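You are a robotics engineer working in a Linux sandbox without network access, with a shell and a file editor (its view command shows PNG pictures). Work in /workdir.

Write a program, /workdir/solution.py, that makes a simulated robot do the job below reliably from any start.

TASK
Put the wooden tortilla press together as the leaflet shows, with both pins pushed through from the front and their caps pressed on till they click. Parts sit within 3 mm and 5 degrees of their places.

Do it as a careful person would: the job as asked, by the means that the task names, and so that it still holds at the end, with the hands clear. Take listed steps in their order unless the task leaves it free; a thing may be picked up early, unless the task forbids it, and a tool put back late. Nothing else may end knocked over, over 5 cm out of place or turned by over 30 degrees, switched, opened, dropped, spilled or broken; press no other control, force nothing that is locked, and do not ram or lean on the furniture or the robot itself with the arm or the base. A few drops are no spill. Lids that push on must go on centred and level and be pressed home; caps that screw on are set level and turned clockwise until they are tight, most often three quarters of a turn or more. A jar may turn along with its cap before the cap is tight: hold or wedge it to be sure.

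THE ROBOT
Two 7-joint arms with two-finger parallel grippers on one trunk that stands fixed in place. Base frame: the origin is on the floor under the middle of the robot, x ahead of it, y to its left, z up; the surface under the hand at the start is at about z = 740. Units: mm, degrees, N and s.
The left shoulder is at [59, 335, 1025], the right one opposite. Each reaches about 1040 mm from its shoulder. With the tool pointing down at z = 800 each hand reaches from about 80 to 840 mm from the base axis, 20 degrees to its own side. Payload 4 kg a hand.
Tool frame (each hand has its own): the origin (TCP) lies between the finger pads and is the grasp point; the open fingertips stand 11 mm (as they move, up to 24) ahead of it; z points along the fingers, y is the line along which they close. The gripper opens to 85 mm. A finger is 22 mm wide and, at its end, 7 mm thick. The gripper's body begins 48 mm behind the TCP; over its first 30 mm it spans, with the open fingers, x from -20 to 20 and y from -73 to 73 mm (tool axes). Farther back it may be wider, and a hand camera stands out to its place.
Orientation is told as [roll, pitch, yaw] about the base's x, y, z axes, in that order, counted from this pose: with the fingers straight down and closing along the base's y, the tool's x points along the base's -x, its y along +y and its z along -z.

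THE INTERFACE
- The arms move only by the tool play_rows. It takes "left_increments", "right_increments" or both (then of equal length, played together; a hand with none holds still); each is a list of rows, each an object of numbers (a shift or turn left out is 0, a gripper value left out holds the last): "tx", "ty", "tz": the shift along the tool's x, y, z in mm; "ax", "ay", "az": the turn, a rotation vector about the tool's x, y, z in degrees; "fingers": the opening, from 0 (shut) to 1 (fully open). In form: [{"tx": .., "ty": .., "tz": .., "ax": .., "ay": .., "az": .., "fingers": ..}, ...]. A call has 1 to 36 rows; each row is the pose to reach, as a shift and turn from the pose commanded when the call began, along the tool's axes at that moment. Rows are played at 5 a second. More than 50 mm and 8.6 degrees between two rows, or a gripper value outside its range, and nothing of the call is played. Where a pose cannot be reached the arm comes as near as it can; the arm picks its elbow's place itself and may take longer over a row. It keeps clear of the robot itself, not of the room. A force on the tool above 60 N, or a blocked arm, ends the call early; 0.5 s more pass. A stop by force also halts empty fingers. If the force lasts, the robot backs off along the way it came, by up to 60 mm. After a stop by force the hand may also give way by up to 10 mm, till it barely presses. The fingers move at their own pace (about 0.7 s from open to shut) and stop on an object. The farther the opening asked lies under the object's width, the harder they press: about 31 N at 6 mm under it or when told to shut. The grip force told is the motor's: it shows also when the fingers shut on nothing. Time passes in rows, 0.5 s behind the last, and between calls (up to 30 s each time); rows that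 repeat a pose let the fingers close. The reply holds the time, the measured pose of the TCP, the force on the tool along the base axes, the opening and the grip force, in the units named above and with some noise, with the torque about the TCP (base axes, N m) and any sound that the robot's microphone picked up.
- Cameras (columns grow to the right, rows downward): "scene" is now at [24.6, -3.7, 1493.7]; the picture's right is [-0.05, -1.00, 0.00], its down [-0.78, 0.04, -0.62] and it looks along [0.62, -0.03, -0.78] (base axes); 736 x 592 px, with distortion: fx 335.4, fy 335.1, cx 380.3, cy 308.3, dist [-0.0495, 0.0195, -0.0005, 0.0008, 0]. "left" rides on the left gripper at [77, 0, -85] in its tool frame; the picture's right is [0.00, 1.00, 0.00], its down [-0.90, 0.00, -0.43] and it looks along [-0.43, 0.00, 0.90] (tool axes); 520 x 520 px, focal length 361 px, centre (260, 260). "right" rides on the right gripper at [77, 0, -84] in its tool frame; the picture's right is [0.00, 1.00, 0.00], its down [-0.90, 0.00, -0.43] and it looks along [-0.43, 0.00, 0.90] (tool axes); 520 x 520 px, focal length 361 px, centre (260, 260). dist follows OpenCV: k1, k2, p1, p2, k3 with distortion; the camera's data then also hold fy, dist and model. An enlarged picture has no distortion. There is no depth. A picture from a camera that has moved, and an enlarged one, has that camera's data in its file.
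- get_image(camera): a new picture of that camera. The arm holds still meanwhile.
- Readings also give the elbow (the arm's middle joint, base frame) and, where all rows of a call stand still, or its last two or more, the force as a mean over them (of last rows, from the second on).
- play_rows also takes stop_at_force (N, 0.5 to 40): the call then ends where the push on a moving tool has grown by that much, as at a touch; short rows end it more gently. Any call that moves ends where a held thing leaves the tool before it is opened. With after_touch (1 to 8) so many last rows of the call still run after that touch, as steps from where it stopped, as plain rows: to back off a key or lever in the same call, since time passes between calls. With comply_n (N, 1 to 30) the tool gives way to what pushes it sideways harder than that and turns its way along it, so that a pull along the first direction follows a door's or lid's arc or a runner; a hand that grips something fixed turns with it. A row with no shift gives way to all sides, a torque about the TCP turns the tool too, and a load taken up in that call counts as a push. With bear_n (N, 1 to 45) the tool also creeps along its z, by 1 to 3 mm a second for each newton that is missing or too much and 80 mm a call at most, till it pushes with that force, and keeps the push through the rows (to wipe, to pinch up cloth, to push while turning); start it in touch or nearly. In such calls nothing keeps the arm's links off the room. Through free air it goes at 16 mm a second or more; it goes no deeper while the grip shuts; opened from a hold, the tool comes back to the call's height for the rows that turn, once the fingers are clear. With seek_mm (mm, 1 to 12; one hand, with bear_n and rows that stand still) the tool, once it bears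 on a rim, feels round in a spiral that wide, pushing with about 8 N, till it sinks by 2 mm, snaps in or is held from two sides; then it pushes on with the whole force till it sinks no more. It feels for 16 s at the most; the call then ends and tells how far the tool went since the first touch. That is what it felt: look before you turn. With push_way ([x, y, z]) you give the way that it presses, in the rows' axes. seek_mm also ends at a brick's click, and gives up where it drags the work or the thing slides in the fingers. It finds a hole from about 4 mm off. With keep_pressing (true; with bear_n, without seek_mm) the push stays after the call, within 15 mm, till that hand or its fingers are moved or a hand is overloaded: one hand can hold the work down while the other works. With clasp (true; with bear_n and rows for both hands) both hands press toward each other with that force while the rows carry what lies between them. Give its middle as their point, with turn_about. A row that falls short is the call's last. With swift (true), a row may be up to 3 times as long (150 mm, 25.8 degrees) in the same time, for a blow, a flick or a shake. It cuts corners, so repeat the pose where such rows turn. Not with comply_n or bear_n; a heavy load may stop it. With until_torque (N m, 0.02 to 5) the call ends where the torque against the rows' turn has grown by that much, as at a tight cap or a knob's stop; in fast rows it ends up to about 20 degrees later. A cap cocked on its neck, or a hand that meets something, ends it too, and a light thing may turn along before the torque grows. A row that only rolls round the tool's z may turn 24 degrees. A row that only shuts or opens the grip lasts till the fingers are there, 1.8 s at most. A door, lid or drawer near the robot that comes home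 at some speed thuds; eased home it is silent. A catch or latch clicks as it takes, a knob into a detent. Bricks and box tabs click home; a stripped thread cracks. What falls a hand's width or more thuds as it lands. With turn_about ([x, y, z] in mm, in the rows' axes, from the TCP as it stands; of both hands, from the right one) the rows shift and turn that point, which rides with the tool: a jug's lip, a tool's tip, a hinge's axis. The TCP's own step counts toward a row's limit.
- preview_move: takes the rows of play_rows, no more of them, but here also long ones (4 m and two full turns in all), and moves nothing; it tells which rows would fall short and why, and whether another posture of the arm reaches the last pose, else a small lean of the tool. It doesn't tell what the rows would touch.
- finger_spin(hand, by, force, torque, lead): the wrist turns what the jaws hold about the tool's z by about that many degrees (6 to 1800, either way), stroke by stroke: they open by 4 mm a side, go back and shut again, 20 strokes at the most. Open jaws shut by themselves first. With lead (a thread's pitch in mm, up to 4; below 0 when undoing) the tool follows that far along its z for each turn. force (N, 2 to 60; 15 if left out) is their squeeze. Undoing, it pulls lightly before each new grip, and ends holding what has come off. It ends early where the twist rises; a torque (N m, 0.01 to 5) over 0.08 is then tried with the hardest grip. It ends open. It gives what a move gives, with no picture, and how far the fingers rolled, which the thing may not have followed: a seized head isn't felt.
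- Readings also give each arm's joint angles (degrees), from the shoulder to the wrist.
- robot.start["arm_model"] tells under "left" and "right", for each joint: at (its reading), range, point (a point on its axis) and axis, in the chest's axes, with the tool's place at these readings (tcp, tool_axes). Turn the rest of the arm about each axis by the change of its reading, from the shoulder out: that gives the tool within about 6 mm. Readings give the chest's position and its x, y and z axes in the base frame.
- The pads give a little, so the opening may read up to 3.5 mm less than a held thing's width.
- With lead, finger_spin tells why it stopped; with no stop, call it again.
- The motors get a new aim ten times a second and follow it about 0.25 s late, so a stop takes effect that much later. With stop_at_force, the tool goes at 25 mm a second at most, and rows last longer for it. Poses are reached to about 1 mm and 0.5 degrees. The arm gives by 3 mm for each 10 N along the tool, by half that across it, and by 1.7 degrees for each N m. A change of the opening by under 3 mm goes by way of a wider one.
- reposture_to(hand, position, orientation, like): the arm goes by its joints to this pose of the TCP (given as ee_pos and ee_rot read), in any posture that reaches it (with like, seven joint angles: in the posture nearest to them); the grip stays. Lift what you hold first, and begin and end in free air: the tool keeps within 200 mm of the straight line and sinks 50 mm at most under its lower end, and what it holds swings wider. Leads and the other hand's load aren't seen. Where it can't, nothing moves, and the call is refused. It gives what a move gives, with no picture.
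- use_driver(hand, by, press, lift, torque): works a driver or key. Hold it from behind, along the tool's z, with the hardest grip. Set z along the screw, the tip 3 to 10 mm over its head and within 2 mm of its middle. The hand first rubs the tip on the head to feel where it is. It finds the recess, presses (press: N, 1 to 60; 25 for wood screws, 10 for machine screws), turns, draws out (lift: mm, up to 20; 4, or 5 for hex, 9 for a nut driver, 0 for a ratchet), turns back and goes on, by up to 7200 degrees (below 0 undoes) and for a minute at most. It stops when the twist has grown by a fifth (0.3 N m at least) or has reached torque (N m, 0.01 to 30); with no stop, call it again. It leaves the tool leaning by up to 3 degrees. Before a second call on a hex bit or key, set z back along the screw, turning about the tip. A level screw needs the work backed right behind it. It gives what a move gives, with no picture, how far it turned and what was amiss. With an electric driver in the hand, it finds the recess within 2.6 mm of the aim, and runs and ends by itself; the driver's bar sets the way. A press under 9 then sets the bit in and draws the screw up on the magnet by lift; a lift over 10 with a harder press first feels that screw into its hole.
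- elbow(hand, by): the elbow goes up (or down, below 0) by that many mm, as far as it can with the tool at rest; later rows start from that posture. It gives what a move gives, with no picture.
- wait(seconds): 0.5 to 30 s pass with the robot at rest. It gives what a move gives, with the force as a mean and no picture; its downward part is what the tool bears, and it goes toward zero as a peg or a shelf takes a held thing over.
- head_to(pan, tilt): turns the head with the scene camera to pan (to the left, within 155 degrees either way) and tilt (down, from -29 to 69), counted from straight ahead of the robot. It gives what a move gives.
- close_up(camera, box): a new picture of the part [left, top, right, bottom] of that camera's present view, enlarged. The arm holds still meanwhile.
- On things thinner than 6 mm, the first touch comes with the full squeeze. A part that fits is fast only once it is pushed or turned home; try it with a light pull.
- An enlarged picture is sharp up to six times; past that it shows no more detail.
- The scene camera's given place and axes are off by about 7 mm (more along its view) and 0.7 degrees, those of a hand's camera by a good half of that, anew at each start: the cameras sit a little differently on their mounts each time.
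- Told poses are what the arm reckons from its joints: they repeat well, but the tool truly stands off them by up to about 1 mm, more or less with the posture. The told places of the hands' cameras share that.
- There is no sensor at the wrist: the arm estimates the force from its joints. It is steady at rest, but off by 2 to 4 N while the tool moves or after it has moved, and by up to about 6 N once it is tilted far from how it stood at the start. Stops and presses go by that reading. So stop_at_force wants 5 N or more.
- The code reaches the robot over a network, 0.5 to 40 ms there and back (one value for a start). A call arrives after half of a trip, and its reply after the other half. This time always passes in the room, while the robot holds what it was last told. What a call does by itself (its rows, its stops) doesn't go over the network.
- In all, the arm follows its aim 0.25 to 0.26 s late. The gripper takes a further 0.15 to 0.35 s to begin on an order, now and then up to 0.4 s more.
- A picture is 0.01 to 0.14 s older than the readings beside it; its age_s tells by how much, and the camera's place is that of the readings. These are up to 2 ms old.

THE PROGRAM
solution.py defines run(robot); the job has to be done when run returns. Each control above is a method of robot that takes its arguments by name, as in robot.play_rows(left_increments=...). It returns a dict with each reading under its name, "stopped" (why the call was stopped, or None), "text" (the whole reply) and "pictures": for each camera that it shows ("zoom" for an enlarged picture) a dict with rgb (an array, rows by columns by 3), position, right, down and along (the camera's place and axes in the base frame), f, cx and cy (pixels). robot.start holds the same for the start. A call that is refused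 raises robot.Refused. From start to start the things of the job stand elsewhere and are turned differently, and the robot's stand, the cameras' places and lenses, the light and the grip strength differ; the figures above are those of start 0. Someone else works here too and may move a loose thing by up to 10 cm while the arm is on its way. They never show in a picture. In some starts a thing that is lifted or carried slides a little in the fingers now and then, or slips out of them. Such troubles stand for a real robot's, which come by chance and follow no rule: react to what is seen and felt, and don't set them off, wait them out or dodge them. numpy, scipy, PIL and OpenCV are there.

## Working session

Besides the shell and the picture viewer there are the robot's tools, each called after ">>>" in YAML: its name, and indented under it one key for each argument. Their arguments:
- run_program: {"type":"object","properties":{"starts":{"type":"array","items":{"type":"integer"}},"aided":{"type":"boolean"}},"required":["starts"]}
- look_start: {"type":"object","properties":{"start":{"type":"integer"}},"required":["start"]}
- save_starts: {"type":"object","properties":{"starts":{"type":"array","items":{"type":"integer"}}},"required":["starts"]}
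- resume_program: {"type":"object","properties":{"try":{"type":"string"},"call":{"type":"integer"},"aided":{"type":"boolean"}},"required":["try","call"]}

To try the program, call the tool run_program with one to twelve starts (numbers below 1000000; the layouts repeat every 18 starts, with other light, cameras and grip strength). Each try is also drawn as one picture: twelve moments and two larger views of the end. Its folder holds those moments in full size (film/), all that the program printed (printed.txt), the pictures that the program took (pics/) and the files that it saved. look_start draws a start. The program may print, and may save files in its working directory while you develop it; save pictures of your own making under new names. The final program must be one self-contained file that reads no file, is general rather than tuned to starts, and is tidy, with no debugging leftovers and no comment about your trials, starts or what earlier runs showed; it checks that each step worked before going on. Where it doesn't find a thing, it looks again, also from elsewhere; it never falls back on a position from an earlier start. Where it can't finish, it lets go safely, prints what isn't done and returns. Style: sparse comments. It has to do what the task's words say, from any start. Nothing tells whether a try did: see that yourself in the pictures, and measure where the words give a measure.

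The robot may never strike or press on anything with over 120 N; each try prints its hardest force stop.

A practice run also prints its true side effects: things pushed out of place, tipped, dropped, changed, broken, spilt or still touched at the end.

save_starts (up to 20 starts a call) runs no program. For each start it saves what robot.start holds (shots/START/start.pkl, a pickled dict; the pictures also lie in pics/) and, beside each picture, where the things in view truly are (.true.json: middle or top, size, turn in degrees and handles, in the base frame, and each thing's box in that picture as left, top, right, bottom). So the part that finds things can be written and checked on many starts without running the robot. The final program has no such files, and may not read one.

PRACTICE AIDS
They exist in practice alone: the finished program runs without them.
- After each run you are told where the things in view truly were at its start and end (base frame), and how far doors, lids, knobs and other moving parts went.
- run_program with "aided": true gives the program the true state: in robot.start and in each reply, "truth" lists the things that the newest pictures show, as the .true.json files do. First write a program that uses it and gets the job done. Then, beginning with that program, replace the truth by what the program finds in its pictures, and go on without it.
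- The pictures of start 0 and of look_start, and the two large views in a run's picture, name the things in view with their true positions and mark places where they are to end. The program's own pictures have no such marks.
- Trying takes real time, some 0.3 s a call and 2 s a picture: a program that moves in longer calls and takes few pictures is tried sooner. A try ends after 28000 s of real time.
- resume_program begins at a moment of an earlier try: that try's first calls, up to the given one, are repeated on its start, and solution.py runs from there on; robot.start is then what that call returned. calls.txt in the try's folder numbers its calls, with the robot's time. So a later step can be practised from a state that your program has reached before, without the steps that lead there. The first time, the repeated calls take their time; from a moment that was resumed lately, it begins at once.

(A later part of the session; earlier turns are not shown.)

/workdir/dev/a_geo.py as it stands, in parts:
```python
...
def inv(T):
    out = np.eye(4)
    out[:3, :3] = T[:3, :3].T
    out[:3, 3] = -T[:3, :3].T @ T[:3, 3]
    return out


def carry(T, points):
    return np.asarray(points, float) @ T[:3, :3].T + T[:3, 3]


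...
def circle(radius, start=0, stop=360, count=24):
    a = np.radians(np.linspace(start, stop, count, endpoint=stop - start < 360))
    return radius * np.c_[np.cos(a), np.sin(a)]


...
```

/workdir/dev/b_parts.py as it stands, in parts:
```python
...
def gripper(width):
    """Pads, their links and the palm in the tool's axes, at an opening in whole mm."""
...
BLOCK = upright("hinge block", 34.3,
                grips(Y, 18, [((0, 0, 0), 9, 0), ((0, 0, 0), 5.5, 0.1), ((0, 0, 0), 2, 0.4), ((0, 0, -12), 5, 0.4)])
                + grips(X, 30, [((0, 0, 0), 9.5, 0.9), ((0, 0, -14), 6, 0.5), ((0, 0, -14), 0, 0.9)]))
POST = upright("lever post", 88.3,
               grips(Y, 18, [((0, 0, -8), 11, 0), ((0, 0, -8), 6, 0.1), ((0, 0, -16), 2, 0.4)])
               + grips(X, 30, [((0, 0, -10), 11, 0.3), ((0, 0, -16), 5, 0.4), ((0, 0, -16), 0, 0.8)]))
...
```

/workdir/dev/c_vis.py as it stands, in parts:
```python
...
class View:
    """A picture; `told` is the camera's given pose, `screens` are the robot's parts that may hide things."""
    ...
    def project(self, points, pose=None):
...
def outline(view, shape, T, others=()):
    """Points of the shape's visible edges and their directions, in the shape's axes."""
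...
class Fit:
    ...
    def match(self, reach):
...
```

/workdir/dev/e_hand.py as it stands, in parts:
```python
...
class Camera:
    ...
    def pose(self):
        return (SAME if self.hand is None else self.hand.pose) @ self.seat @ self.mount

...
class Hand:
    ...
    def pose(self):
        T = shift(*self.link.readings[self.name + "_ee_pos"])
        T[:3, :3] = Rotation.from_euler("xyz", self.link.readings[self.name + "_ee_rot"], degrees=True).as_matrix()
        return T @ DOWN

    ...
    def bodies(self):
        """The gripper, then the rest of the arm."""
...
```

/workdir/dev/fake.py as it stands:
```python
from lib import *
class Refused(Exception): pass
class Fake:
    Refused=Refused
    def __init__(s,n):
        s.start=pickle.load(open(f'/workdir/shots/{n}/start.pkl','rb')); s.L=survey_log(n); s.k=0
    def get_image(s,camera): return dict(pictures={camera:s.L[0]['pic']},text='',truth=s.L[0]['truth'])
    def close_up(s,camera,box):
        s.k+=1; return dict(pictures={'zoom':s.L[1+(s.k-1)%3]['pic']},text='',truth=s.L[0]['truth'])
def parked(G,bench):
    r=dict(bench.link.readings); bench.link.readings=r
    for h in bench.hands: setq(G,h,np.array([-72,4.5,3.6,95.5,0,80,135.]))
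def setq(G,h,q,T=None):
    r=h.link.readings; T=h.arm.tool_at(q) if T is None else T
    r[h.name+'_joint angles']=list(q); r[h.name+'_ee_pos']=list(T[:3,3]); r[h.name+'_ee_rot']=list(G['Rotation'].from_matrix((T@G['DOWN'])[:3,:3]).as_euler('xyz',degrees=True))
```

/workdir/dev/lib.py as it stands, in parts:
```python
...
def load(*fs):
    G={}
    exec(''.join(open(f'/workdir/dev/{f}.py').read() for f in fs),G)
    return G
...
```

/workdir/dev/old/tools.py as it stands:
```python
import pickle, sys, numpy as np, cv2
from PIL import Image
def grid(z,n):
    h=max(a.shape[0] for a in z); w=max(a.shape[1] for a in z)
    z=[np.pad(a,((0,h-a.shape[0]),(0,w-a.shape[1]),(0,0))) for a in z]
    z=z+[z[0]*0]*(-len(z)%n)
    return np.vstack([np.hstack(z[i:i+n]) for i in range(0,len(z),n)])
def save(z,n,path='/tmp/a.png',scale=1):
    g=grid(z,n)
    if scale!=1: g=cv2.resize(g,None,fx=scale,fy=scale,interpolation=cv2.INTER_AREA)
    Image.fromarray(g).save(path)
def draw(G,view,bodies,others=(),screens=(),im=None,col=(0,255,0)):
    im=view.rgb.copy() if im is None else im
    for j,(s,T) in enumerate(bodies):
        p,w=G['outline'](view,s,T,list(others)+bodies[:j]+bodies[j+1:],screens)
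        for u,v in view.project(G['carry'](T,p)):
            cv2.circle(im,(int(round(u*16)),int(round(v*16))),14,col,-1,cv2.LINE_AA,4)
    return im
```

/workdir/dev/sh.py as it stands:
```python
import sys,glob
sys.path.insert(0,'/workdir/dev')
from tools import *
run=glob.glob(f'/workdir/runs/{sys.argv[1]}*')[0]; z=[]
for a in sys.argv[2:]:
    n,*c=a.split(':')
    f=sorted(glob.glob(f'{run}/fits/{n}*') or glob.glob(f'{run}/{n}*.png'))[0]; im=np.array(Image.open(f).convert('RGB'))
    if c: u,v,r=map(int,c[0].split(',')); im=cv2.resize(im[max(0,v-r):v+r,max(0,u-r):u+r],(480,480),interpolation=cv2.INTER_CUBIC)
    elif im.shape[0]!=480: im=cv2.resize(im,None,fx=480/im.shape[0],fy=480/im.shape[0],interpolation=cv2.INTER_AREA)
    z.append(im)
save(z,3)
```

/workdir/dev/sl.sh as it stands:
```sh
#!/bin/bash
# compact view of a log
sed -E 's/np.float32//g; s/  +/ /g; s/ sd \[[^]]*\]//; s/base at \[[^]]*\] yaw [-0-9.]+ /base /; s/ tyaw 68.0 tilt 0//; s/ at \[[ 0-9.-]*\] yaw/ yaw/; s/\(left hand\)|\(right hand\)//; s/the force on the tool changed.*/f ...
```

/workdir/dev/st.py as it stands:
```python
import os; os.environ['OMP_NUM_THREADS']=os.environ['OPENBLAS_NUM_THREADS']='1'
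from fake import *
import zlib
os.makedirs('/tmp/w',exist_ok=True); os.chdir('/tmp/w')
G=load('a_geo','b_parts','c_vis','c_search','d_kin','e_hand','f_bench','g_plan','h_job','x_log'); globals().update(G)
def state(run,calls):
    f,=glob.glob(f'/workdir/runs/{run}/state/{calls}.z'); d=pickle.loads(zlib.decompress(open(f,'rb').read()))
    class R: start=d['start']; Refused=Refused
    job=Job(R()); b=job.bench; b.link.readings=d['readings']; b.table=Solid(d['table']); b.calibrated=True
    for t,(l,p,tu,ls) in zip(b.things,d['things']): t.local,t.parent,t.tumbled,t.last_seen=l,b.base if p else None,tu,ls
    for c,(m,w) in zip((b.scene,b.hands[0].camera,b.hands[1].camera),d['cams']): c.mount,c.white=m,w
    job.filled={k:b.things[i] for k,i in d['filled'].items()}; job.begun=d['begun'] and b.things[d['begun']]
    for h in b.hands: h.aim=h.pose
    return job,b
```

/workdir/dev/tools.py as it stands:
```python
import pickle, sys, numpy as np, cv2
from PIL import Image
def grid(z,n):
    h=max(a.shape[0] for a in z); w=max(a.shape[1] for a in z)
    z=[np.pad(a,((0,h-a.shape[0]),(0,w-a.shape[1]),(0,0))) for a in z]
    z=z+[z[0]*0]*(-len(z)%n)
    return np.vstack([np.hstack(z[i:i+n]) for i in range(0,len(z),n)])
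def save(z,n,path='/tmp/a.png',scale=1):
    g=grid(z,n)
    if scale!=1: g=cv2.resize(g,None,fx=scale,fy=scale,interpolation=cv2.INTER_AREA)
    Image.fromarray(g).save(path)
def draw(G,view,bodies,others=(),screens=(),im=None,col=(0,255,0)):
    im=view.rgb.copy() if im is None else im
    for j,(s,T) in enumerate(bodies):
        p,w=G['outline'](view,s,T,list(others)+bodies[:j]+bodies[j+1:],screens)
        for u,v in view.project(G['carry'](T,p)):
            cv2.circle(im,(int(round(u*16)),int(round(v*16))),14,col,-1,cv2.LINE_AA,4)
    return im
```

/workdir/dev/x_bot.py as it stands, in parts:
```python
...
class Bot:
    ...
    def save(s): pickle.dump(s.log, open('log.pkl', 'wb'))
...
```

```bash
cd /workdir/runs; ../dev/sl.sh 014_start3/log.txt | sed -n 32,75p | cut -c1-250; echo ------; ../dev/sl.sh 014_start13/log.txt | sed -n 45,66p | cut -c1-250
```

```text
[33 t63] === ADVANCE back hinge block real 201 cpu 33
[33 t63] PLAN back hinge block left 0.48 tilts 0.0 0.01 grip [0 0 14.71] [1. 0 0.] 
[37 t95] fit ['left19'] q 0.99 [0.99] hinge block yaw 83.7 dx [ 0.4 0 -0.1 0 0 3.9] sh 0.99/80 ERR [ 0.2 -0.9 -0.4] tyaw -97.0 tilt 0
[43 t111] slip 4 0 0.65 0.85
[43 t111] slip 9 0 0.85 0.98
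[43 t111] fit ['left20'] q 1.00 [1.] base dx [ 0 0. 0 0 0 0.] sh 1.00/145 ERR [-1.3 -0.7 -0.1] tyaw -81.0 tilt 0
 hinge block yaw -81.0 dx [-1.2 0.1 -0.3 -0.1 -2.8 0 ] sh 0.98/35 ERR [-0.8 2.6 -8.3] tyaw 99.0 tilt 0
[44 t116] go [ 0 0. 31.] at [ 0.26 0.29 31.45] F [-0.39 0.77 0.8 ] False
[46 t116] fit ['left21', 'scene22'] q 0.88 [0.95 0.85] base dx [ 0.6 0.2 -0.2 0 0 0.2] sh 0.91/560 ERR [-0.7 -0.5 -0.2] tyaw -81.0 tilt 0
 hinge block yaw -81.5 dx [ 0.4 0.2 -0.6 -0.1 1.1 0.1] sh 0.67/66 ERR [-0.8 0.8 -8.5] tyaw 98.0 tilt 3
[47 t118] go [ 0 0. 31.] at [-0.14 -0.52 31.35] F [-0.92 1.26 -0.9 ] False
[48 t121] ! play_rows stopped in row 11 : force
[48 t121] go [ 0 0. -2.] at [ 0.23 0.41 13.54] F [-0.65 0.4 -0.3 ] True
[49 t122] ! play_rows stopped in row 6 : force
[49 t122] go [ 0 0. -2.] at [ 0.61 0.09 13.04] F [-0.68 -1.11 -0.3 ] True
[50 t124] go [ 0 0. 31.] at [-0.14 -0.79 30.65] F [-1.74 -0.74 -0.3 ] False
[52 t124] fit ['left23', 'scene24'] q 0.88 [0.95 0.85] base dx [-0.2 0 -0.1 0 0 0 ] sh 0.91/576 ERR [-0.9 -0.5 -0.3] tyaw -81.0 tilt 0
 hinge block yaw -81.1 dx [ 0.3 0 0.3 0 0.9 0 ] sh 0.61/63 ERR [-0.7 1.6 -9.4] tyaw 99.0 tilt 3
[53 t128] go [ 0 0. 31.] at [ 0.09 -0.2 31.6 ] F [-1.59 -0.46 0.2 ] False
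[54 t131] ! play_rows stopped in row 12 : force
[54 t131] go [ 0 0. -2.] at [-1.1 0.68 11.7 ] F [-1.83 0.59 0.2 ] True
[55 t133] go [ 0 0. -2.] at [-0.42 -0.86 -2. ] F [-3.69 2.91 1.2 ] False
[60 t138] fit ['left25', 'scene26'] q 0.88 [0.91 0.87] base dx [-0.5 -1.7 0 0 0 0.1] sh 0.91/575 ERR [-0.4 -0.2 -0.3] tyaw -81.0 tilt 0
 hinge block yaw -81.0 dx [ 0.1 1.4 0.7 -0.2 0 0 ] sh 0.68/82 ERR [-0.1 -0.2 -2.1] tyaw 98.0 tilt 0
[60 t138] VERIFY back hinge block [-0.32 0.59 -1.34] 0.25 0.68
[60 t138] === ADVANCE front hinge block real 319 cpu 40
[60 t138] PLAN front hinge block left 0.69 tilts 0.0 0.05 grip [0 0 18.21] [-1. 0 -0.] 
[64 t142] fit ['left28'] q 1.00 [1.] hinge block yaw 158.6 dx [ 2.2 0.2 -0.1 0 0 -10.7] sh 1.00/74 ERR [-0.3 -0.7 -0.4] tyaw 158.0 tilt 0
[70 t155] slip 9 0 0.68 0.96
[70 t155] fit ['left29'] q 0.95 [0.95] base dx [ 0.1 0 0 0 0 0 ] sh 0.99/132 ERR [-0.7 -0.4 -0.3] tyaw -81.0 tilt 0
 hinge block yaw 98.8 dx [-1. 0.1 -0.3 -0.1 -4.1 0 ] sh 0.96/36 ERR [-0.1 2.7 -8.9] tyaw 99.0 tilt 1
[71 t160] go [ 0 0. 31.] at [-0.22 -0.64 31.07] F [-2.28 0.96 2.3 ] False
[73 t160] fit ['left30', 'scene31'] q 0.80 [0.76 0.83] base dx [ 0.6 0.3 0 0 0 0.1] sh 0.82/470 ERR [0 -0.1 -0.3] tyaw -81.0 tilt 0
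 hinge block yaw 98.9 dx [ 0.3 0.1 -0.2 0 1.1 0 ] sh 0.69/56 ERR [-0.5 1.5 -8.6] tyaw 99.0 tilt 4
[74 t162] go [ 0 0. 31.] at [-0.41 -0.06 31.08] F [-1.93 1.22 -0.1 ] False
[75 t164] ! play_rows stopped in row 12 : force
[75 t164] go [ 0 0. -2.] at [-0.71 0.38 13.08] F [-2. 1.43 0.2 ] True
[76 t166] ! play_rows stopped in row 5 : force
[76 t166] go [ 0 0. -2.] at [-0.46 0.35 12.98] F [-1.6 0.15 -0.5 ] True
[77 t168] go [ 0 0. 31.] at [ 0.6 -0.18 30.57] F [-0.25 1.66 -1.2 ] False
[79 t168] fit ['left32', 'scene33'] q 0.82 [0.83 0.81] base dx [-0.2 -0.1 -0.1 0 0 0. ] sh 0.87/474 ERR [-0.2 -0.2 -0.4] tyaw -81.0 tilt 0
 hinge block yaw 98.9 dx [-0.3 0.1 -0.2 -0.1 0.4 0 ] sh 0.71/55 ERR [-0.7 1.7 -8.1] tyaw 99.0 tilt 4
[80 t169] go [ 0 0. 31.] at [ 0.25 -0.2 30.74] F [-0.74 1.74 -0.4 ] False
[81 t172] ! play_rows stopped in row 12 : force
------
[53 t125] === ADVANCE front hinge block real 291 cpu 37
[53 t125] PLAN front hinge block left 1.18 tilts 0.0 0.05 grip [0 0 14.71] [-1. 0 -0.] 
[58 t134] fit ['left26'] q 0.93 [0.93] hinge block yaw 148.1 dx [ 0.3 0 -0.1 0 0. -2.1] sh 0.93/56 ERR [-0.1 -0.4 -0.4] tyaw -32.0 tilt 0
[65 t150] slip 4 0 0.65 0.71
[65 t150] slip 9 0 0.71 0.86
[65 t150] fit ['left27'] q 0.88 [0.88] base dx [ 0.1 0.1 -0.1 0 0 0. ] sh 0.96/135 ERR [-1.2 -1.3 -0.5] tyaw -76.0 tilt 0
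 hinge block yaw 103.8 dx [-1.6 0 -0.5 0 -3.7 0 ] sh 0.86/35 ERR [-0.4 1.9 -8.3] tyaw -76.0 tilt 0
[66 t156] go [ 0 0. 31.] at [ 0.17 0.02 30.41] F [ 0.64 -0.35 -0.3 ] False
[68 t156] slip 9 0 0.39 0.49
[68 t156] fit ['left28', 'scene29'] q 0.73 [0.69 0.75] base dx [ 0 -0.1 -0.1 0 0 0 ] sh 0.76/494 ERR [-0.2 -1.5 -0.7] tyaw -76.0 tilt 0
 hinge block yaw 103.4 dx [ 0.2 0.1 1.3 -0.1 0.1 0 ] sh 0.49/90 ERR [ -0.4 0.6 -19. ] tyaw -77.0 tilt 4
[69 t161] go [ 0 0. 31.] at [-0.1 0.08 31.47] F [ 0.15 -0.24 -1. ] False
[71 t161] fit rejected ['left30', 'scene31'] q 0.75 [0.77 0.74] base dx [ 0.2 -0.1 -0.1 0 0 0 ] sh 0.81/503 ERR [0 -1.5 -0.9] tyaw -76.0 tilt 0
 hinge block yaw 103.4 dx [ 0.5 0 0.4 0 0.5 0 ] sh 0.42/90 ERR [ -0.9 -0.1 -19.3] tyaw -77.0 tilt 4
[71 t161] TROUBLE the hinge block could not be made out in the fingers
[81 t184] review: missing hinge block -0.74346805 1.0
[81 t184] seek hinge block 7 [(0.32), (0.18)] 0.84
[81 t184] fit ['scene32'] q 0.84 [0.84] hinge block yaw 7.0 dx [ 1.6 0.8 0 0 0 -1.9] sh 0.84/31 ERR [ 2.1 -0.2 9.7] tyaw 0.0 tilt 90
[81 t184] === ADVANCE front hinge block real 401 cpu 46
[81 t184] PLAN front hinge block left 0.77 tilts 0.0 0.1 grip [0 0 14.71] [1. 0 0.] 
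[86 t198] fit rejected ['left34'] q 0.59 [0.59] hinge block yaw -0.1 dx [ 2.6 -0.1 0 0 0 -7.1] sh 0.59/82 ERR [ 4.8 -0.3 9.6] tyaw 0.0 tilt 90
[86 t198] seek hinge block 18 [(0.42), (0.35)] 0.62
```

```bash
cd /workdir/dev; python3 sh.py 014_start3 020:260,330,130 021:260,330,130 029:260,330,130 && cp /tmp/a.png /tmp/b.png; python3 sh.py 014_start13 027:260,330,130 028:260,330,130 030:260,330,130; python3 -c "
from PIL import Image
a=Image.open('/tmp/b.png');b=Image.open('/tmp/a.png');c=Image.new('RGB',(a.width,a.height+b.height));c.paste(a,(0,0));c.paste(b,(0,a.height));c.save('/tmp/a.png')"; ls /workdir/runs/014_start3/pics | head -30; ls /workdir/runs/014_start3/pics | wc -l
```

```text
000_left.json
000_left.png
000_right.json
000_right.png
000_scene.json
000_scene.png
004_scene.json
004_scene.png
005_zoom.json
005_zoom.png
006_zoom.json
006_zoom.png
007_zoom.json
007_zoom.png
011_left.json
011_left.png
014_left.json
014_left.png
017_left.json
017_left.png
020_left.json
020_left.png
026_right.json
026_right.png
029_right.json
029_right.png
031_right.json
031_right.png
034_right.json
034_right.png
114
```

View /tmp/a.png

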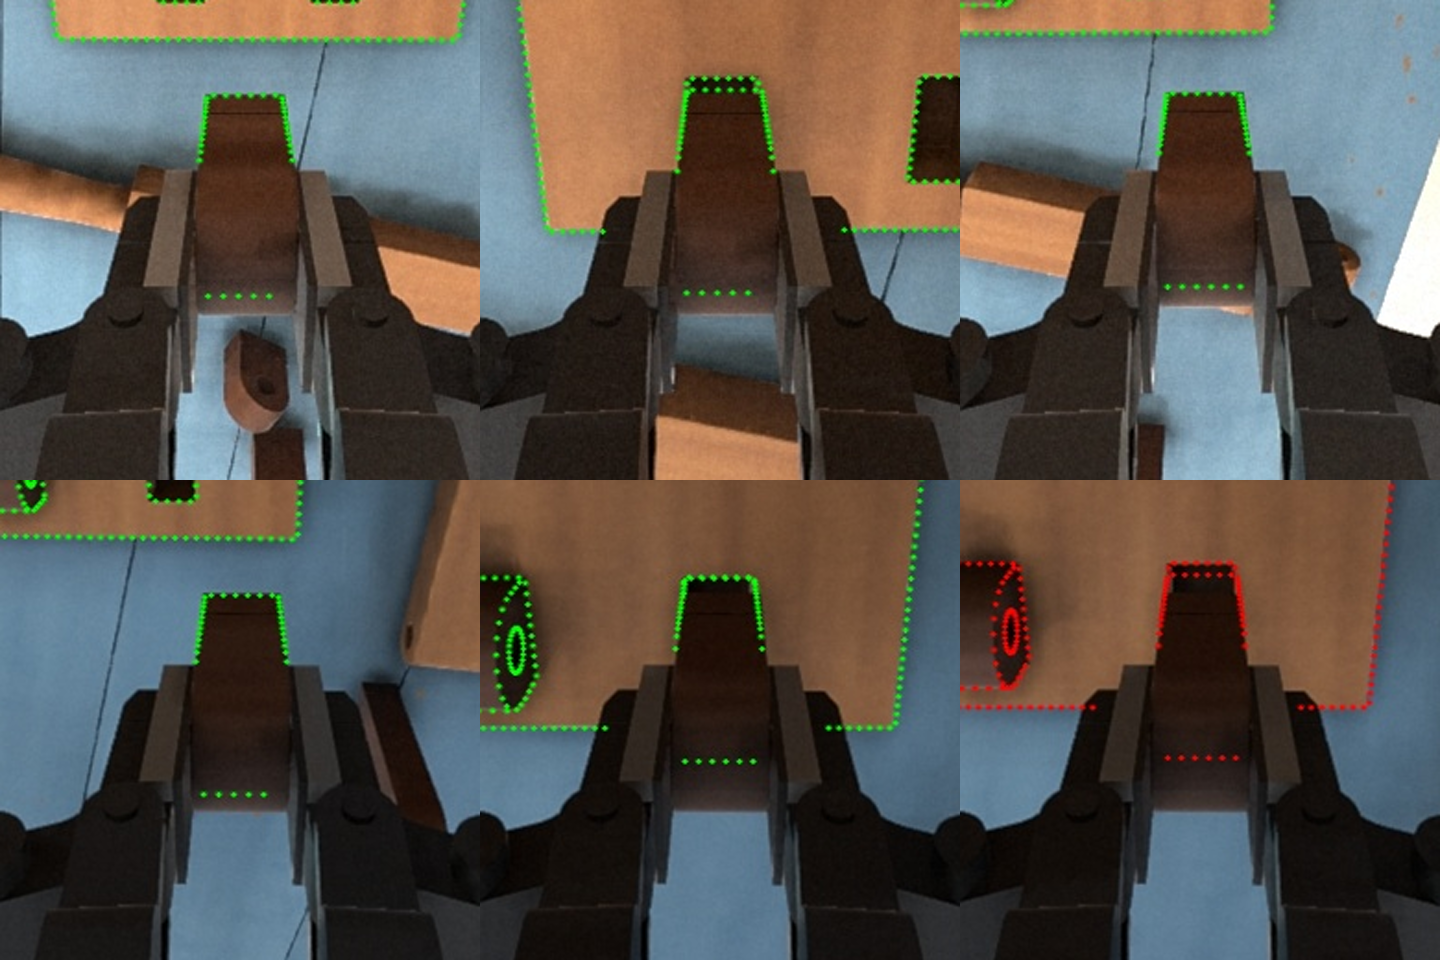

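```bash
cd /workdir/runs; cat > /tmp/slips.py <<'EOF'
import re,sys,glob
for f in sorted(glob.glob(f'/workdir/runs/{sys.argv[1]}_start*/log.txt')):
    L=open(f).read().split('\n'); out=[]; sl=''; first=False
    for i,l in enumerate(L):
        if 'PLAN' in l: first=True; name=' '.join(l.split('PLAN')[1].split()[:3]); tl=l.split('tilts')[1].split()[1]
        if '   slip' in l: sl+=' '+'/'.join(l.split('slip')[1].split())
        m=re.match(r'\s+(.*?) at .* dx \[(.*?)\].* sh (\S+) ERR \[(.*?)\]',l)
        if m and 'VERIFY' not in L[i+1]:
            dx=[float(x) for x in m[2].split()]; e=[float(x) for x in m[4].split()]
            if sl or max(map(abs,dx[:3]))>1.8 or abs(dx[4])>3.5 or max(map(abs,e))>2.5:
                out.append(f"   {L[i-1].split()[0][1:]} {m[1][-6:]} t{tl[:2]} {'F' if first else ' '}{sl} dx {dx[0]},{dx[2]},{dx[4]} sh {m[3]} E {e}")
            sl=''; first=False
    print(f.split('/')[-2]); print('\n'.join(out[:int(sys.argv[2])]))
EOF
python3 /tmp/slips.py 014 9
```

```text
014_start1
   63  block t0. F 15/0/0.67/0.73 dx -0.6,-0.1,-1.5 sh 0.73/37 E [1.2, 1.3, -15.0]
   66  block t0.   4/0/0.55/0.61 dx 0.7,0.4,2.0 sh 0.61/85 E [-0.0, -0.7, -19.6]
   69  block t0.   dx -0.2,-0.8,0.1 sh 0.50/85 E [0.2, 0.0, -18.2]
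   108 r post t15 F 4/0/0.76/0.95 dx -1.4,-0.9,0.7 sh 0.95/37 E [0.9, 0.7, -3.4]
   200 cap t15 F 4/0/0.75/0.8 dx -1.3,-1.0,-1.3 sh 0.80/20 E [-1.4, 0.4, -2.9]
   228 lever t15 F dx -0.8,2.4,0.8 sh 0.91/183 E [0.2, 0.0, -1.4]
   263 pin t14   0/-7/0.65/0.82 dx 0.7,0.7,0.3 sh 0.82/56 E [-0.6, 0.1, 5.0]
014_start10
   108 r post t0. F 4/0/0.73/0.97 dx -2.1,-1.6,0.1 sh 0.97/70 E [1.3, 0.2, -2.7]
   111 r post t0.   4/0/0.92/0.99 dx -1.9,-2.2,1.3 sh 0.99/67 E [3.1, 0.1, -4.1]
014_start11
   85  block t0. F 4/0/0.78/0.88 dx -1.3,-0.5,-2.5 sh 0.88/42 E [0.9, 1.9, -3.4]
   88  block t0.   dx -0.0,-2.6,2.7 sh 0.72/69 E [0.8, 0.7, -1.6]
   170 lid t30   dx -0.9,2.0,0.1 sh 0.81/670 E [-0.4, 1.4, -0.2]
   193 pin t15   dx 0.3,0.1,-1.1 sh 0.95/54 E [-0.5, 2.0, 2.6]
   201 pin t15   dx -0.0,-0.0,-1.4 sh 0.97/53 E [-0.1, 2.5, 2.6]
   213 pin t15   dx 0.1,0.1,-1.0 sh 0.97/52 E [0.3, 2.8, 1.9]
   245 pin t30   dx 0.4,0.1,2.2 sh 1.00/102 E [0.1, 2.8, 2.4]
   248 pin t30   dx -0.3,-0.2,0.4 sh 0.98/84 E [0.0, 2.7, 1.0]
014_start13
   65  block t0. F 4/0/0.65/0.71 9/0/0.71/0.86 dx -1.6,-0.5,-3.7 sh 0.86/35 E [-0.4, 1.9, -8.3]
   68  block t0.   9/0/0.39/0.49 dx 0.2,1.3,0.1 sh 0.49/90 E [-0.4, 0.6, -19.0]
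   71  block t0.   dx 0.5,0.4,0.5 sh 0.42/90 E [-0.9, -0.1, -19.3]
   92  block t0. F 4/0/0.53/0.7 15/0/0.7/0.88 dx 0.2,0.2,1.0 sh 0.88/37 E [1.1, -4.2, -3.8]
   95  block t0.   0/7/0.36/0.44 dx -0.1,-0.7,0.0 sh 0.44/85 E [2.1, -8.2, -2.9]
   123  block t60 F dx 0.0,-0.4,-2.4 sh 0.68/22 E [0.6, -1.8, 6.4]
   126  block t60   dx 0.6,-0.4,-0.5 sh 0.48/59 E [0.3, -0.8, 7.2]
   131  block t60   dx -0.0,-0.2,-0.1 sh 0.55/59 E [0.2, -1.2, 6.9]
   136  block t60   dx -0.1,-0.0,0.0 sh 0.59/61 E [-0.1, -1.0, 7.6]
014_start2
   139 lid t0. F dx 0.6,5.2,-0.0 sh 0.97/210 E [0.1, 0.3, -0.6]
   141 lid t0.   dx 0.4,4.7,0.1 sh 0.83/662 E [0.3, 0.4, -1.1]
   290 lever t14   dx 0.2,2.2,0.6 sh 0.72/461 E [0.9, -0.3, -1.4]
   297 lever t14   dx 1.2,3.5,-0.3 sh 0.76/411 E [1.0, 0.2, -0.6]
   318 pin t15   4/0/0.92/1.0 dx -1.6,-2.1,2.1 sh 1.00/111 E [-1.5, -0.3, -0.2]
   375 pin t33   4/0/0.79/0.91 dx -2.1,-1.6,-2.6 sh 0.91/42 E [1.8, -0.9, 0.2]
014_start3
   43  block t0. F 4/0/0.65/0.85 9/0/0.85/0.98 dx -1.2,-0.3,-2.8 sh 0.98/35 E [-0.8, 2.6, -8.3]
   46  block t0.   dx 0.4,-0.6,1.1 sh 0.67/66 E [-0.8, 0.8, -8.5]
   52  block t0.   dx 0.3,0.3,0.9 sh 0.61/63 E [-0.7, 1.6, -9.4]
   70  block t0. F 9/0/0.68/0.96 dx -1.0,-0.3,-4.1 sh 0.96/36 E [-0.1, 2.7, -8.9]
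   73  block t0.   dx 0.3,-0.2,1.1 sh 0.69/56 E [-0.5, 1.5, -8.6]
   79  block t0.   dx -0.3,-0.2,0.4 sh 0.71/55 E [-0.7, 1.7, -8.1]
   85  block t0.   9/0/0.47/0.62 dx 0.3,0.6,0.2 sh 0.62/63 E [1.4, -8.5, -8.3]
   88  block t0.   dx -0.1,-0.5,-0.5 sh 0.45/64 E [1.3, -8.5, -7.6]
   94  block t0.   9/0/0.42/0.5 dx 0.4,0.5,0.8 sh 0.50/78 E [2.2, -8.7, -20.6]
014_start4
   86 r post t15 F 4/0/0.65/0.96 dx -2.0,-1.3,1.0 sh 0.96/79 E [0.4, 1.2, -3.2]
   108 r post t0. F 4/0/0.81/0.91 dx -1.8,-1.4,1.0 sh 0.91/75 E [-1.5, -0.4, -2.6]
   297 cap t15 F 4/0/0.71/0.81 dx -2.1,-1.6,-2.2 sh 0.81/21 E [0.4, 0.1, -0.8]
   302 cap t15   0/7/0.64/0.75 dx -2.7,-1.3,0.6 sh 0.75/72 E [0.5, -0.6, 0.2]
014_start5
   64  block t15 F 4/0/0.71/1.0 dx -1.3,-1.0,0.4 sh 1.00/29 E [-2.4, 0.1, -3.1]
   67  block t15   dx -0.2,-0.0,1.2 sh 0.88/57 E [-1.9, 0.1, -3.1]
014_start6
   44  block t15 F 4/0/0.75/1.0 dx -1.0,-1.0,0.7 sh 1.00/33 E [-1.6, -1.3, -3.3]
   85 r post t0. F 4/0/0.68/0.96 dx -2.0,-1.6,1.0 sh 0.96/75 E [-1.5, -1.0, -2.1]
   106 r post t14 F 4/0/0.76/0.92 dx -0.6,-1.6,0.6 sh 0.92/39 E [1.0, 1.0, -2.4]
   109 r post t14   dx 0.1,-0.2,0.5 sh 0.83/116 E [1.5, 0.2, -2.6]
   240 lever t0. F dx 0.3,2.5,-0.0 sh 0.87/134 E [0.5, 0.0, -1.7]
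   314 cap t15 F 0/7/0.6/0.68 dx -0.9,-0.7,-0.6 sh 0.68/19 E [-0.3, 0.2, -0.1]
014_start7
   64  block t0. F 9/0/0.65/0.75 dx -1.3,-0.5,-3.5 sh 0.75/38 E [0.2, 2.6, -8.8]
   67  block t0.   16/-7/0.61/0.67 dx 1.4,0.0,4.0 sh 0.67/66 E [0.2, 1.3, -24.4]
   70  block t0.   dx 0.4,0.9,2.6 sh 0.33/92 E [0.3, -2.6, -25.7]
   167 lid t9.   dx 1.2,0.5,-7.3 sh 0.87/614 E [0.0, -0.0, -0.4]
014_start8
   44  block t14 F 4/0/0.83/1.0 dx -1.0,-1.4,0.9 sh 1.00/32 E [-0.0, 1.6, -3.5]
   64  block t15 F 4/0/0.77/1.0 dx -0.8,-1.6,0.8 sh 1.00/32 E [-0.6, 1.0, -2.6]
   177 pin t21   0/-7/0.63/0.94 dx 0.8,1.0,2.0 sh 0.94/54 E [0.9, -1.8, 3.1]
014_start9
   150 r post t0. F 4/0/0.8/0.96 dx -1.8,-1.7,0.8 sh 0.96/73 E [-0.0, 0.4, -2.5]
   217 pin t14   4/0/0.89/0.94 dx -1.4,-1.5,-3.6 sh 0.94/64 E [0.7, 1.2, 1.7]
```

```bash
cd /workdir/runs; ls 014_start13/pics | tr '\n' ' ' | cut -c1-900; echo; ls 014_start3/pics | grep png | tail -22 | tr '\n' ' '; ls 014_start13/fits | sed -n 20,60p | tr '\n' ' '; ../dev/sl.sh 014_start3/log.txt | sed -n 100,135p | cut -c1-200
```

```text
000_left.json 000_left.png 000_right.json 000_right.png 000_scene.json 000_scene.png 004_scene.json 004_scene.png 005_zoom.json 005_zoom.png 006_zoom.json 006_zoom.png 007_zoom.json 007_zoom.png 011_left.json 011_left.png 014_left.json 014_left.png 017_left.json 017_left.png 019_left.json 019_left.png 026_right.json 026_right.png 029_right.json 029_right.png 031_right.json 031_right.png 034_right.json 034_right.png 038_zoom.json 038_zoom.png 039_scene.json 039_scene.png 040_zoom.json 040_zoom.png 041_zoom.json 041_zoom.png 042_zoom.json 042_zoom.png 046_scene.json 046_scene.png 047_zoom.json 047_zoom.png 055_left.json 055_left.png 057_left.json 057_left.png 058_zoom.json 058_zoom.png 066_left.json 066_left.png 067_zoom.json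 067_zoom.png 072_scene.json 072_scene.png 073_zoom.json 073_zoom.png 082_left.json 082_left.png 084_left.json 084_left.png 085_zoom.json 085_zoom.png 088_left.json 08

096_zoom.png 102_left.png 103_zoom.png 106_left.png 107_zoom.png 113_left.png 114_zoom.png 116_left.png 117_zoom.png 129_scene.png 130_zoom.png 131_scene.png 132_scene.png 133_scene.png 134_scene.png 135_scene.png 136_scene.png 137_scene.png 138_scene.png 139_scene.png 140_scene.png 141_scene.png 016_scene_lid.jpg 016_scene_post.jpg 016_scene_rest.jpg 017_scene_block.jpg 017_scene_lever.jpg 017_scene_lid.jpg 017_scene_rest.jpg 019_left_block.jpg 020_left_base.jpg 021_left_base.jpg 022_scene_base.jpg 023_left_base.jpg 024_scene_base.jpg 026_left_block.jpg 027_left_base.jpg 028_left_base.jpg 029_scene_base.jpg 030_left_baser.jpg 031_scene_baser.jpg 032_scene_block.jpg 034_left_block.jpg 034_left_blockr.jpg 035_left_base.jpg 036_left_baser.jpg 037_scene_baser.jpg 040_left_blockr.jpg 041_scene_block.jpg 043_left_block.jpg 044_left_base.jpg 045_left_base.jpg 046_scene_base.jpg 047_left_base.jpg 048_scene_base.jpg 049_left_base.jpg 050_scene_base.jpg 051_left_base.jpg 052_scene_base.jpg 053_left_base.jpg 054_scene_base.jpg 055_left_base.jpg 056_scene_base.jpg [97 t193] TROUBLE the hinge block could not be made out in the fingers
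[107 t214] review: missing hinge block -0.99864376 1.0
[107 t214] seek hinge block 31 [(0.42), (0.42), (0.36), (0.3), (0.28)] None
[107 t214] === ADVANCE front hinge block real 459 cpu 55
[108 t214] seek hinge block 112 [(0.62), (0.58), (0.51), (0.49), (0.47), (0.42), (0.42), (0.4), (0.38), (0.37), (0.36), (0.35)] 0.79
[108 t214] fit ['scene43'] q 0.79 [0.79] hinge block yaw 170.8 dx [ 0.7 -0.2 -1.8 1.6 -2.9 -1.2] sh 0.79/75 ERR [ 0.4 -1.4 -1.8] tyaw -11.0 tilt 90
[108 t214] TROUBLE there is no way to bring the front hinge block to its seat
[109 t214] === ADVANCE front hinge block real 480 cpu 65
[109 t214] TROUBLE there is no way to bring the front hinge block to its seat
[110 t214] === ADVANCE front hinge block real 499 cpu 76
[110 t214] TROUBLE there is no way to bring the front hinge block to its seat
[111 t214] === ADVANCE front hinge block real 520 cpu 87
[111 t214] TROUBLE there is no way to bring the front hinge block to its seat
[112 t214] === ADVANCE front hinge block real 542 cpu 98
[112 t214] TROUBLE there is no way to bring the front hinge block to its seat
[113 t214] === ADVANCE front hinge block real 570 cpu 110
[113 t214] TROUBLE there is no way to bring the front hinge block to its seat
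[114 t214] === ADVANCE front hinge block real 597 cpu 123
[114 t214] TROUBLE there is no way to bring the front hinge block to its seat
[115 t214] === ADVANCE front hinge block real 622 cpu 134
[115 t214] TROUBLE there is no way to bring the front hinge block to its seat
[116 t214] === ADVANCE front hinge block real 682 cpu 150
[116 t214] TROUBLE there is no way to bring the front hinge block to its seat
[117 t214] === ADVANCE front hinge block real 732 cpu 163
[117 t214] TROUBLE there is no way to bring the front hinge block to its seat
[118 t214] === ADVANCE front hinge block real 753 cpu 174
[118 t214] TROUBLE there is no way to bring the front hinge block to its seat
[119 t214] END real 774 cpu 185
```

```bash
cd /workdir/dev; python3 sh.py 014_start13 034_left_block.jpg 043 pics/047_zoom pics/073_zoom 026 044
```

```text
(no output)
```

View /tmp/a.png

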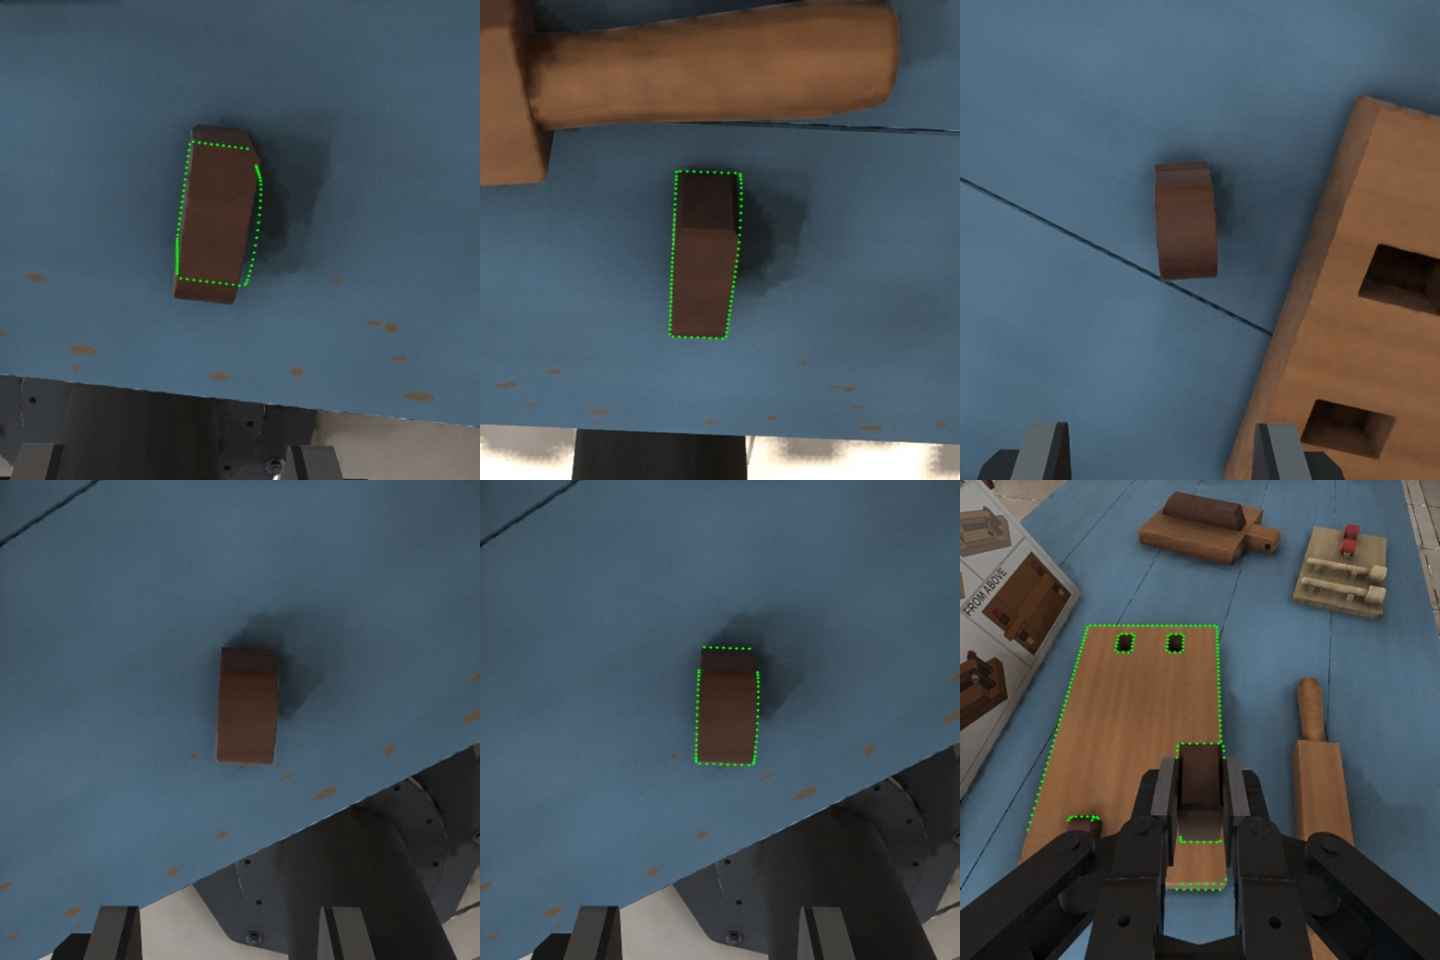

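```bash
cd /workdir/dev; cat >> st.py <<'EOF'
def picture(run,name):
    f,=glob.glob(f'/workdir/runs/{run}/pics/{name}*.png'); j=json.load(open(f[:-3]+'json')); j['rgb']=np.array(Image.open(f).convert('RGB')); return j
def overlay(v,bodies,u,w,r,size=640,gain=1.0):
    im=cv2.resize(np.clip(v.rgb[w-r:w+r,u-r:u+r]*gain,0,255).astype(np.uint8),(size,size),interpolation=cv2.INTER_CUBIC); k=size/2/r
    for j,(sh,T) in enumerate(bodies):
        p,_=outline(v,sh,T,bodies[:j]+bodies[j+1:])
        for a,b in v.project(carry(T,p)): cv2.circle(im,(int(((a-u+r+.5)*k-.5)*16),int(((b-w+r+.5)*k-.5)*16)),20,(0,255,0),-1,cv2.LINE_AA,4)
    return im
EOF
cat > /tmp/t1.py <<'EOF'
from st import *
z=[]
for run,c,pic in (('014_start3',33,None),('014_start5',54,None),('014_start4',None,None)):
    print(run,sorted(os.listdir(f'/workdir/runs/{run}/state')),[f for f in sorted(os.listdir(f'/workdir/runs/{run}/pics')) if f.endswith('png')][20:45])
print(json.load(open('/workdir/runs/014_start3/pics/055_left.json')))
EOF
PYTHONPATH=$PYTHONPATH:. python3 /tmp/t1.py; grep -h "PLAN" /workdir/runs/014_start{3,5,4}/log.txt | head -9
```

```text
014_start3 ['107.z', '109.z', '110.z', '111.z', '112.z', '113.z', '114.z', '115.z', '116.z', '117.z', '118.z', '33.z', '60.z'] ['046_scene.png', '047_zoom.png', '055_left.png', '057_left.png', '058_zoom.png', '064_left.png', '065_zoom.png', '074_left.png', '075_zoom.png', '078_scene.png', '079_zoom.png', '086_left.png', '089_left.png', '090_zoom.png', '095_left.png', '096_zoom.png', '102_left.png', '103_zoom.png', '106_left.png', '107_zoom.png', '113_left.png', '114_zoom.png', '116_left.png', '117_zoom.png', '129_scene.png']
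014_start5 ['32.z', '52.z', '77.z', '82.z', '84.z', '88.z', '89.z', '90.z', '91.z', '92.z', '93.z', '94.z', '95.z'] ['047_scene.png', '048_zoom.png', '056_right.png', '058_right.png', '059_zoom.png', '067_right.png', '068_zoom.png', '075_scene.png', '076_zoom.png', '083_left.png', '086_left.png', '087_zoom.png', '094_left.png', '095_zoom.png', '098_scene.png', '102_scene.png', '103_zoom.png', '105_scene.png', '108_zoom.png', '109_scene.png', '110_scene.png', '111_scene.png', '112_scene.png', '113_scene.png', '114_scene.png']
014_start4 ['118.z', '146.z', '176.z', '187.z', '214.z', '240.z', '273.z', '285.z', '33.z', '54.z', '75.z', '96.z'] ['048_scene.png', '049_zoom.png', '058_left.png', '061_left.png', '062_zoom.png', '069_left.png', '070_zoom.png', '075_scene.png', '076_zoom.png', '083_left.png', '086_left.png', '087_zoom.png', '094_left.png', '095_zoom.png', '099_scene.png', '100_left.png', '108_left.png', '110_left.png', '111_zoom.png', '118_left.png', '119_zoom.png', '123_scene.png', '124_left.png', '132_left.png', '134_left.png']
{'position': [447.4, 33.8, 1014.4], 'right': [-0.9875, -0.1575, 0.0023], 'down': [-0.141, 0.8901, 0.4333], 'along': [-0.0703, 0.4275, -0.9013], 'f': 361.1, 'cx': 260.0, 'cy': 260.0, 'age_s': 0.029}
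[33 t63] PLAN back hinge block left 0.48 tilts 0.0 0.01 grip [-0.    0.   14.71] [1. 0. 0.] 
[60 t138] PLAN front hinge block left 0.69 tilts 0.0 0.05 grip [-0.    0.   18.21] [-1.  0. -0.] 
[32 t64] PLAN back hinge block right 0.94 tilts 15.0 15.01 grip [-4.71  0.   17.59] [0.97 0.   0.26] 
[52 t136] PLAN front hinge block left 2.09 tilts 15.0 15.01 grip [ 4.71  0.   17.59] [-0.97  0.    0.26] 
[77 t193] PLAN front hinge block right 1.78 tilts 15.02 14.99 grip [ 4.71  0.   17.59] [-0.97  0.    0.26] 
[82 t200] PLAN front hinge block right 1.48 tilts 15.53 14.99 grip [ 4.71  0.   17.59] [-0.97  0.    0.26] 
[33 t67] PLAN back hinge block left 2.81 tilts 30.0 30.0 grip [ 9.1   0.   15.77] [ 0.87  0.   -0.5 ] 
[54 t135] PLAN front hinge block left 1.61 tilts 15.0 14.96 grip [-4.71  0.   17.59] [0.97 0.   0.26] 
[75 t179] PLAN back lever post left 0.99 tilts 14.99 15.03 grip [-0.    3.15  1.76] [ 0.   -0.97  0.26] 
```

```bash
cd /workdir/dev; cat > /tmp/t1.py <<'EOF'
from st import *
z=[]
def gp(kind,p,x): return min(kind.grips,key=lambda g:np.linalg.norm(g.pose[:3,3]-p)+10*np.linalg.norm(g.pose[:3,0]-x))
for run,c,pic,kind,p,x in (('014_start3',33,'055',BLOCK,(0,0,14.71),(1,0,0)),('014_start5',52,'083',BLOCK,(4.71,0,17.59),(-.97,0,.26)),('014_start4',75,'108',POST,(0,3.15,1.76),(0,-.97,.26))):
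    job,b=state(run,c); h=b.hands[0]; v=View(picture(run,pic),h.camera); tool=v.told@inv(h.camera.seat); g=gp(kind,p,x)
    v.screens=[(gripper(g.width),tool)]
    z.append(overlay(v,[(kind.shape,tool@inv(g.pose))],260,305,80,560,1.6))
    z.append(overlay(v,[],260,305,80,560,1.6))
save(z[::2]+z[1::2],3)
EOF
PYTHONPATH=$PYTHONPATH:. python3 /tmp/t1.py
```

```text
(no output)
```

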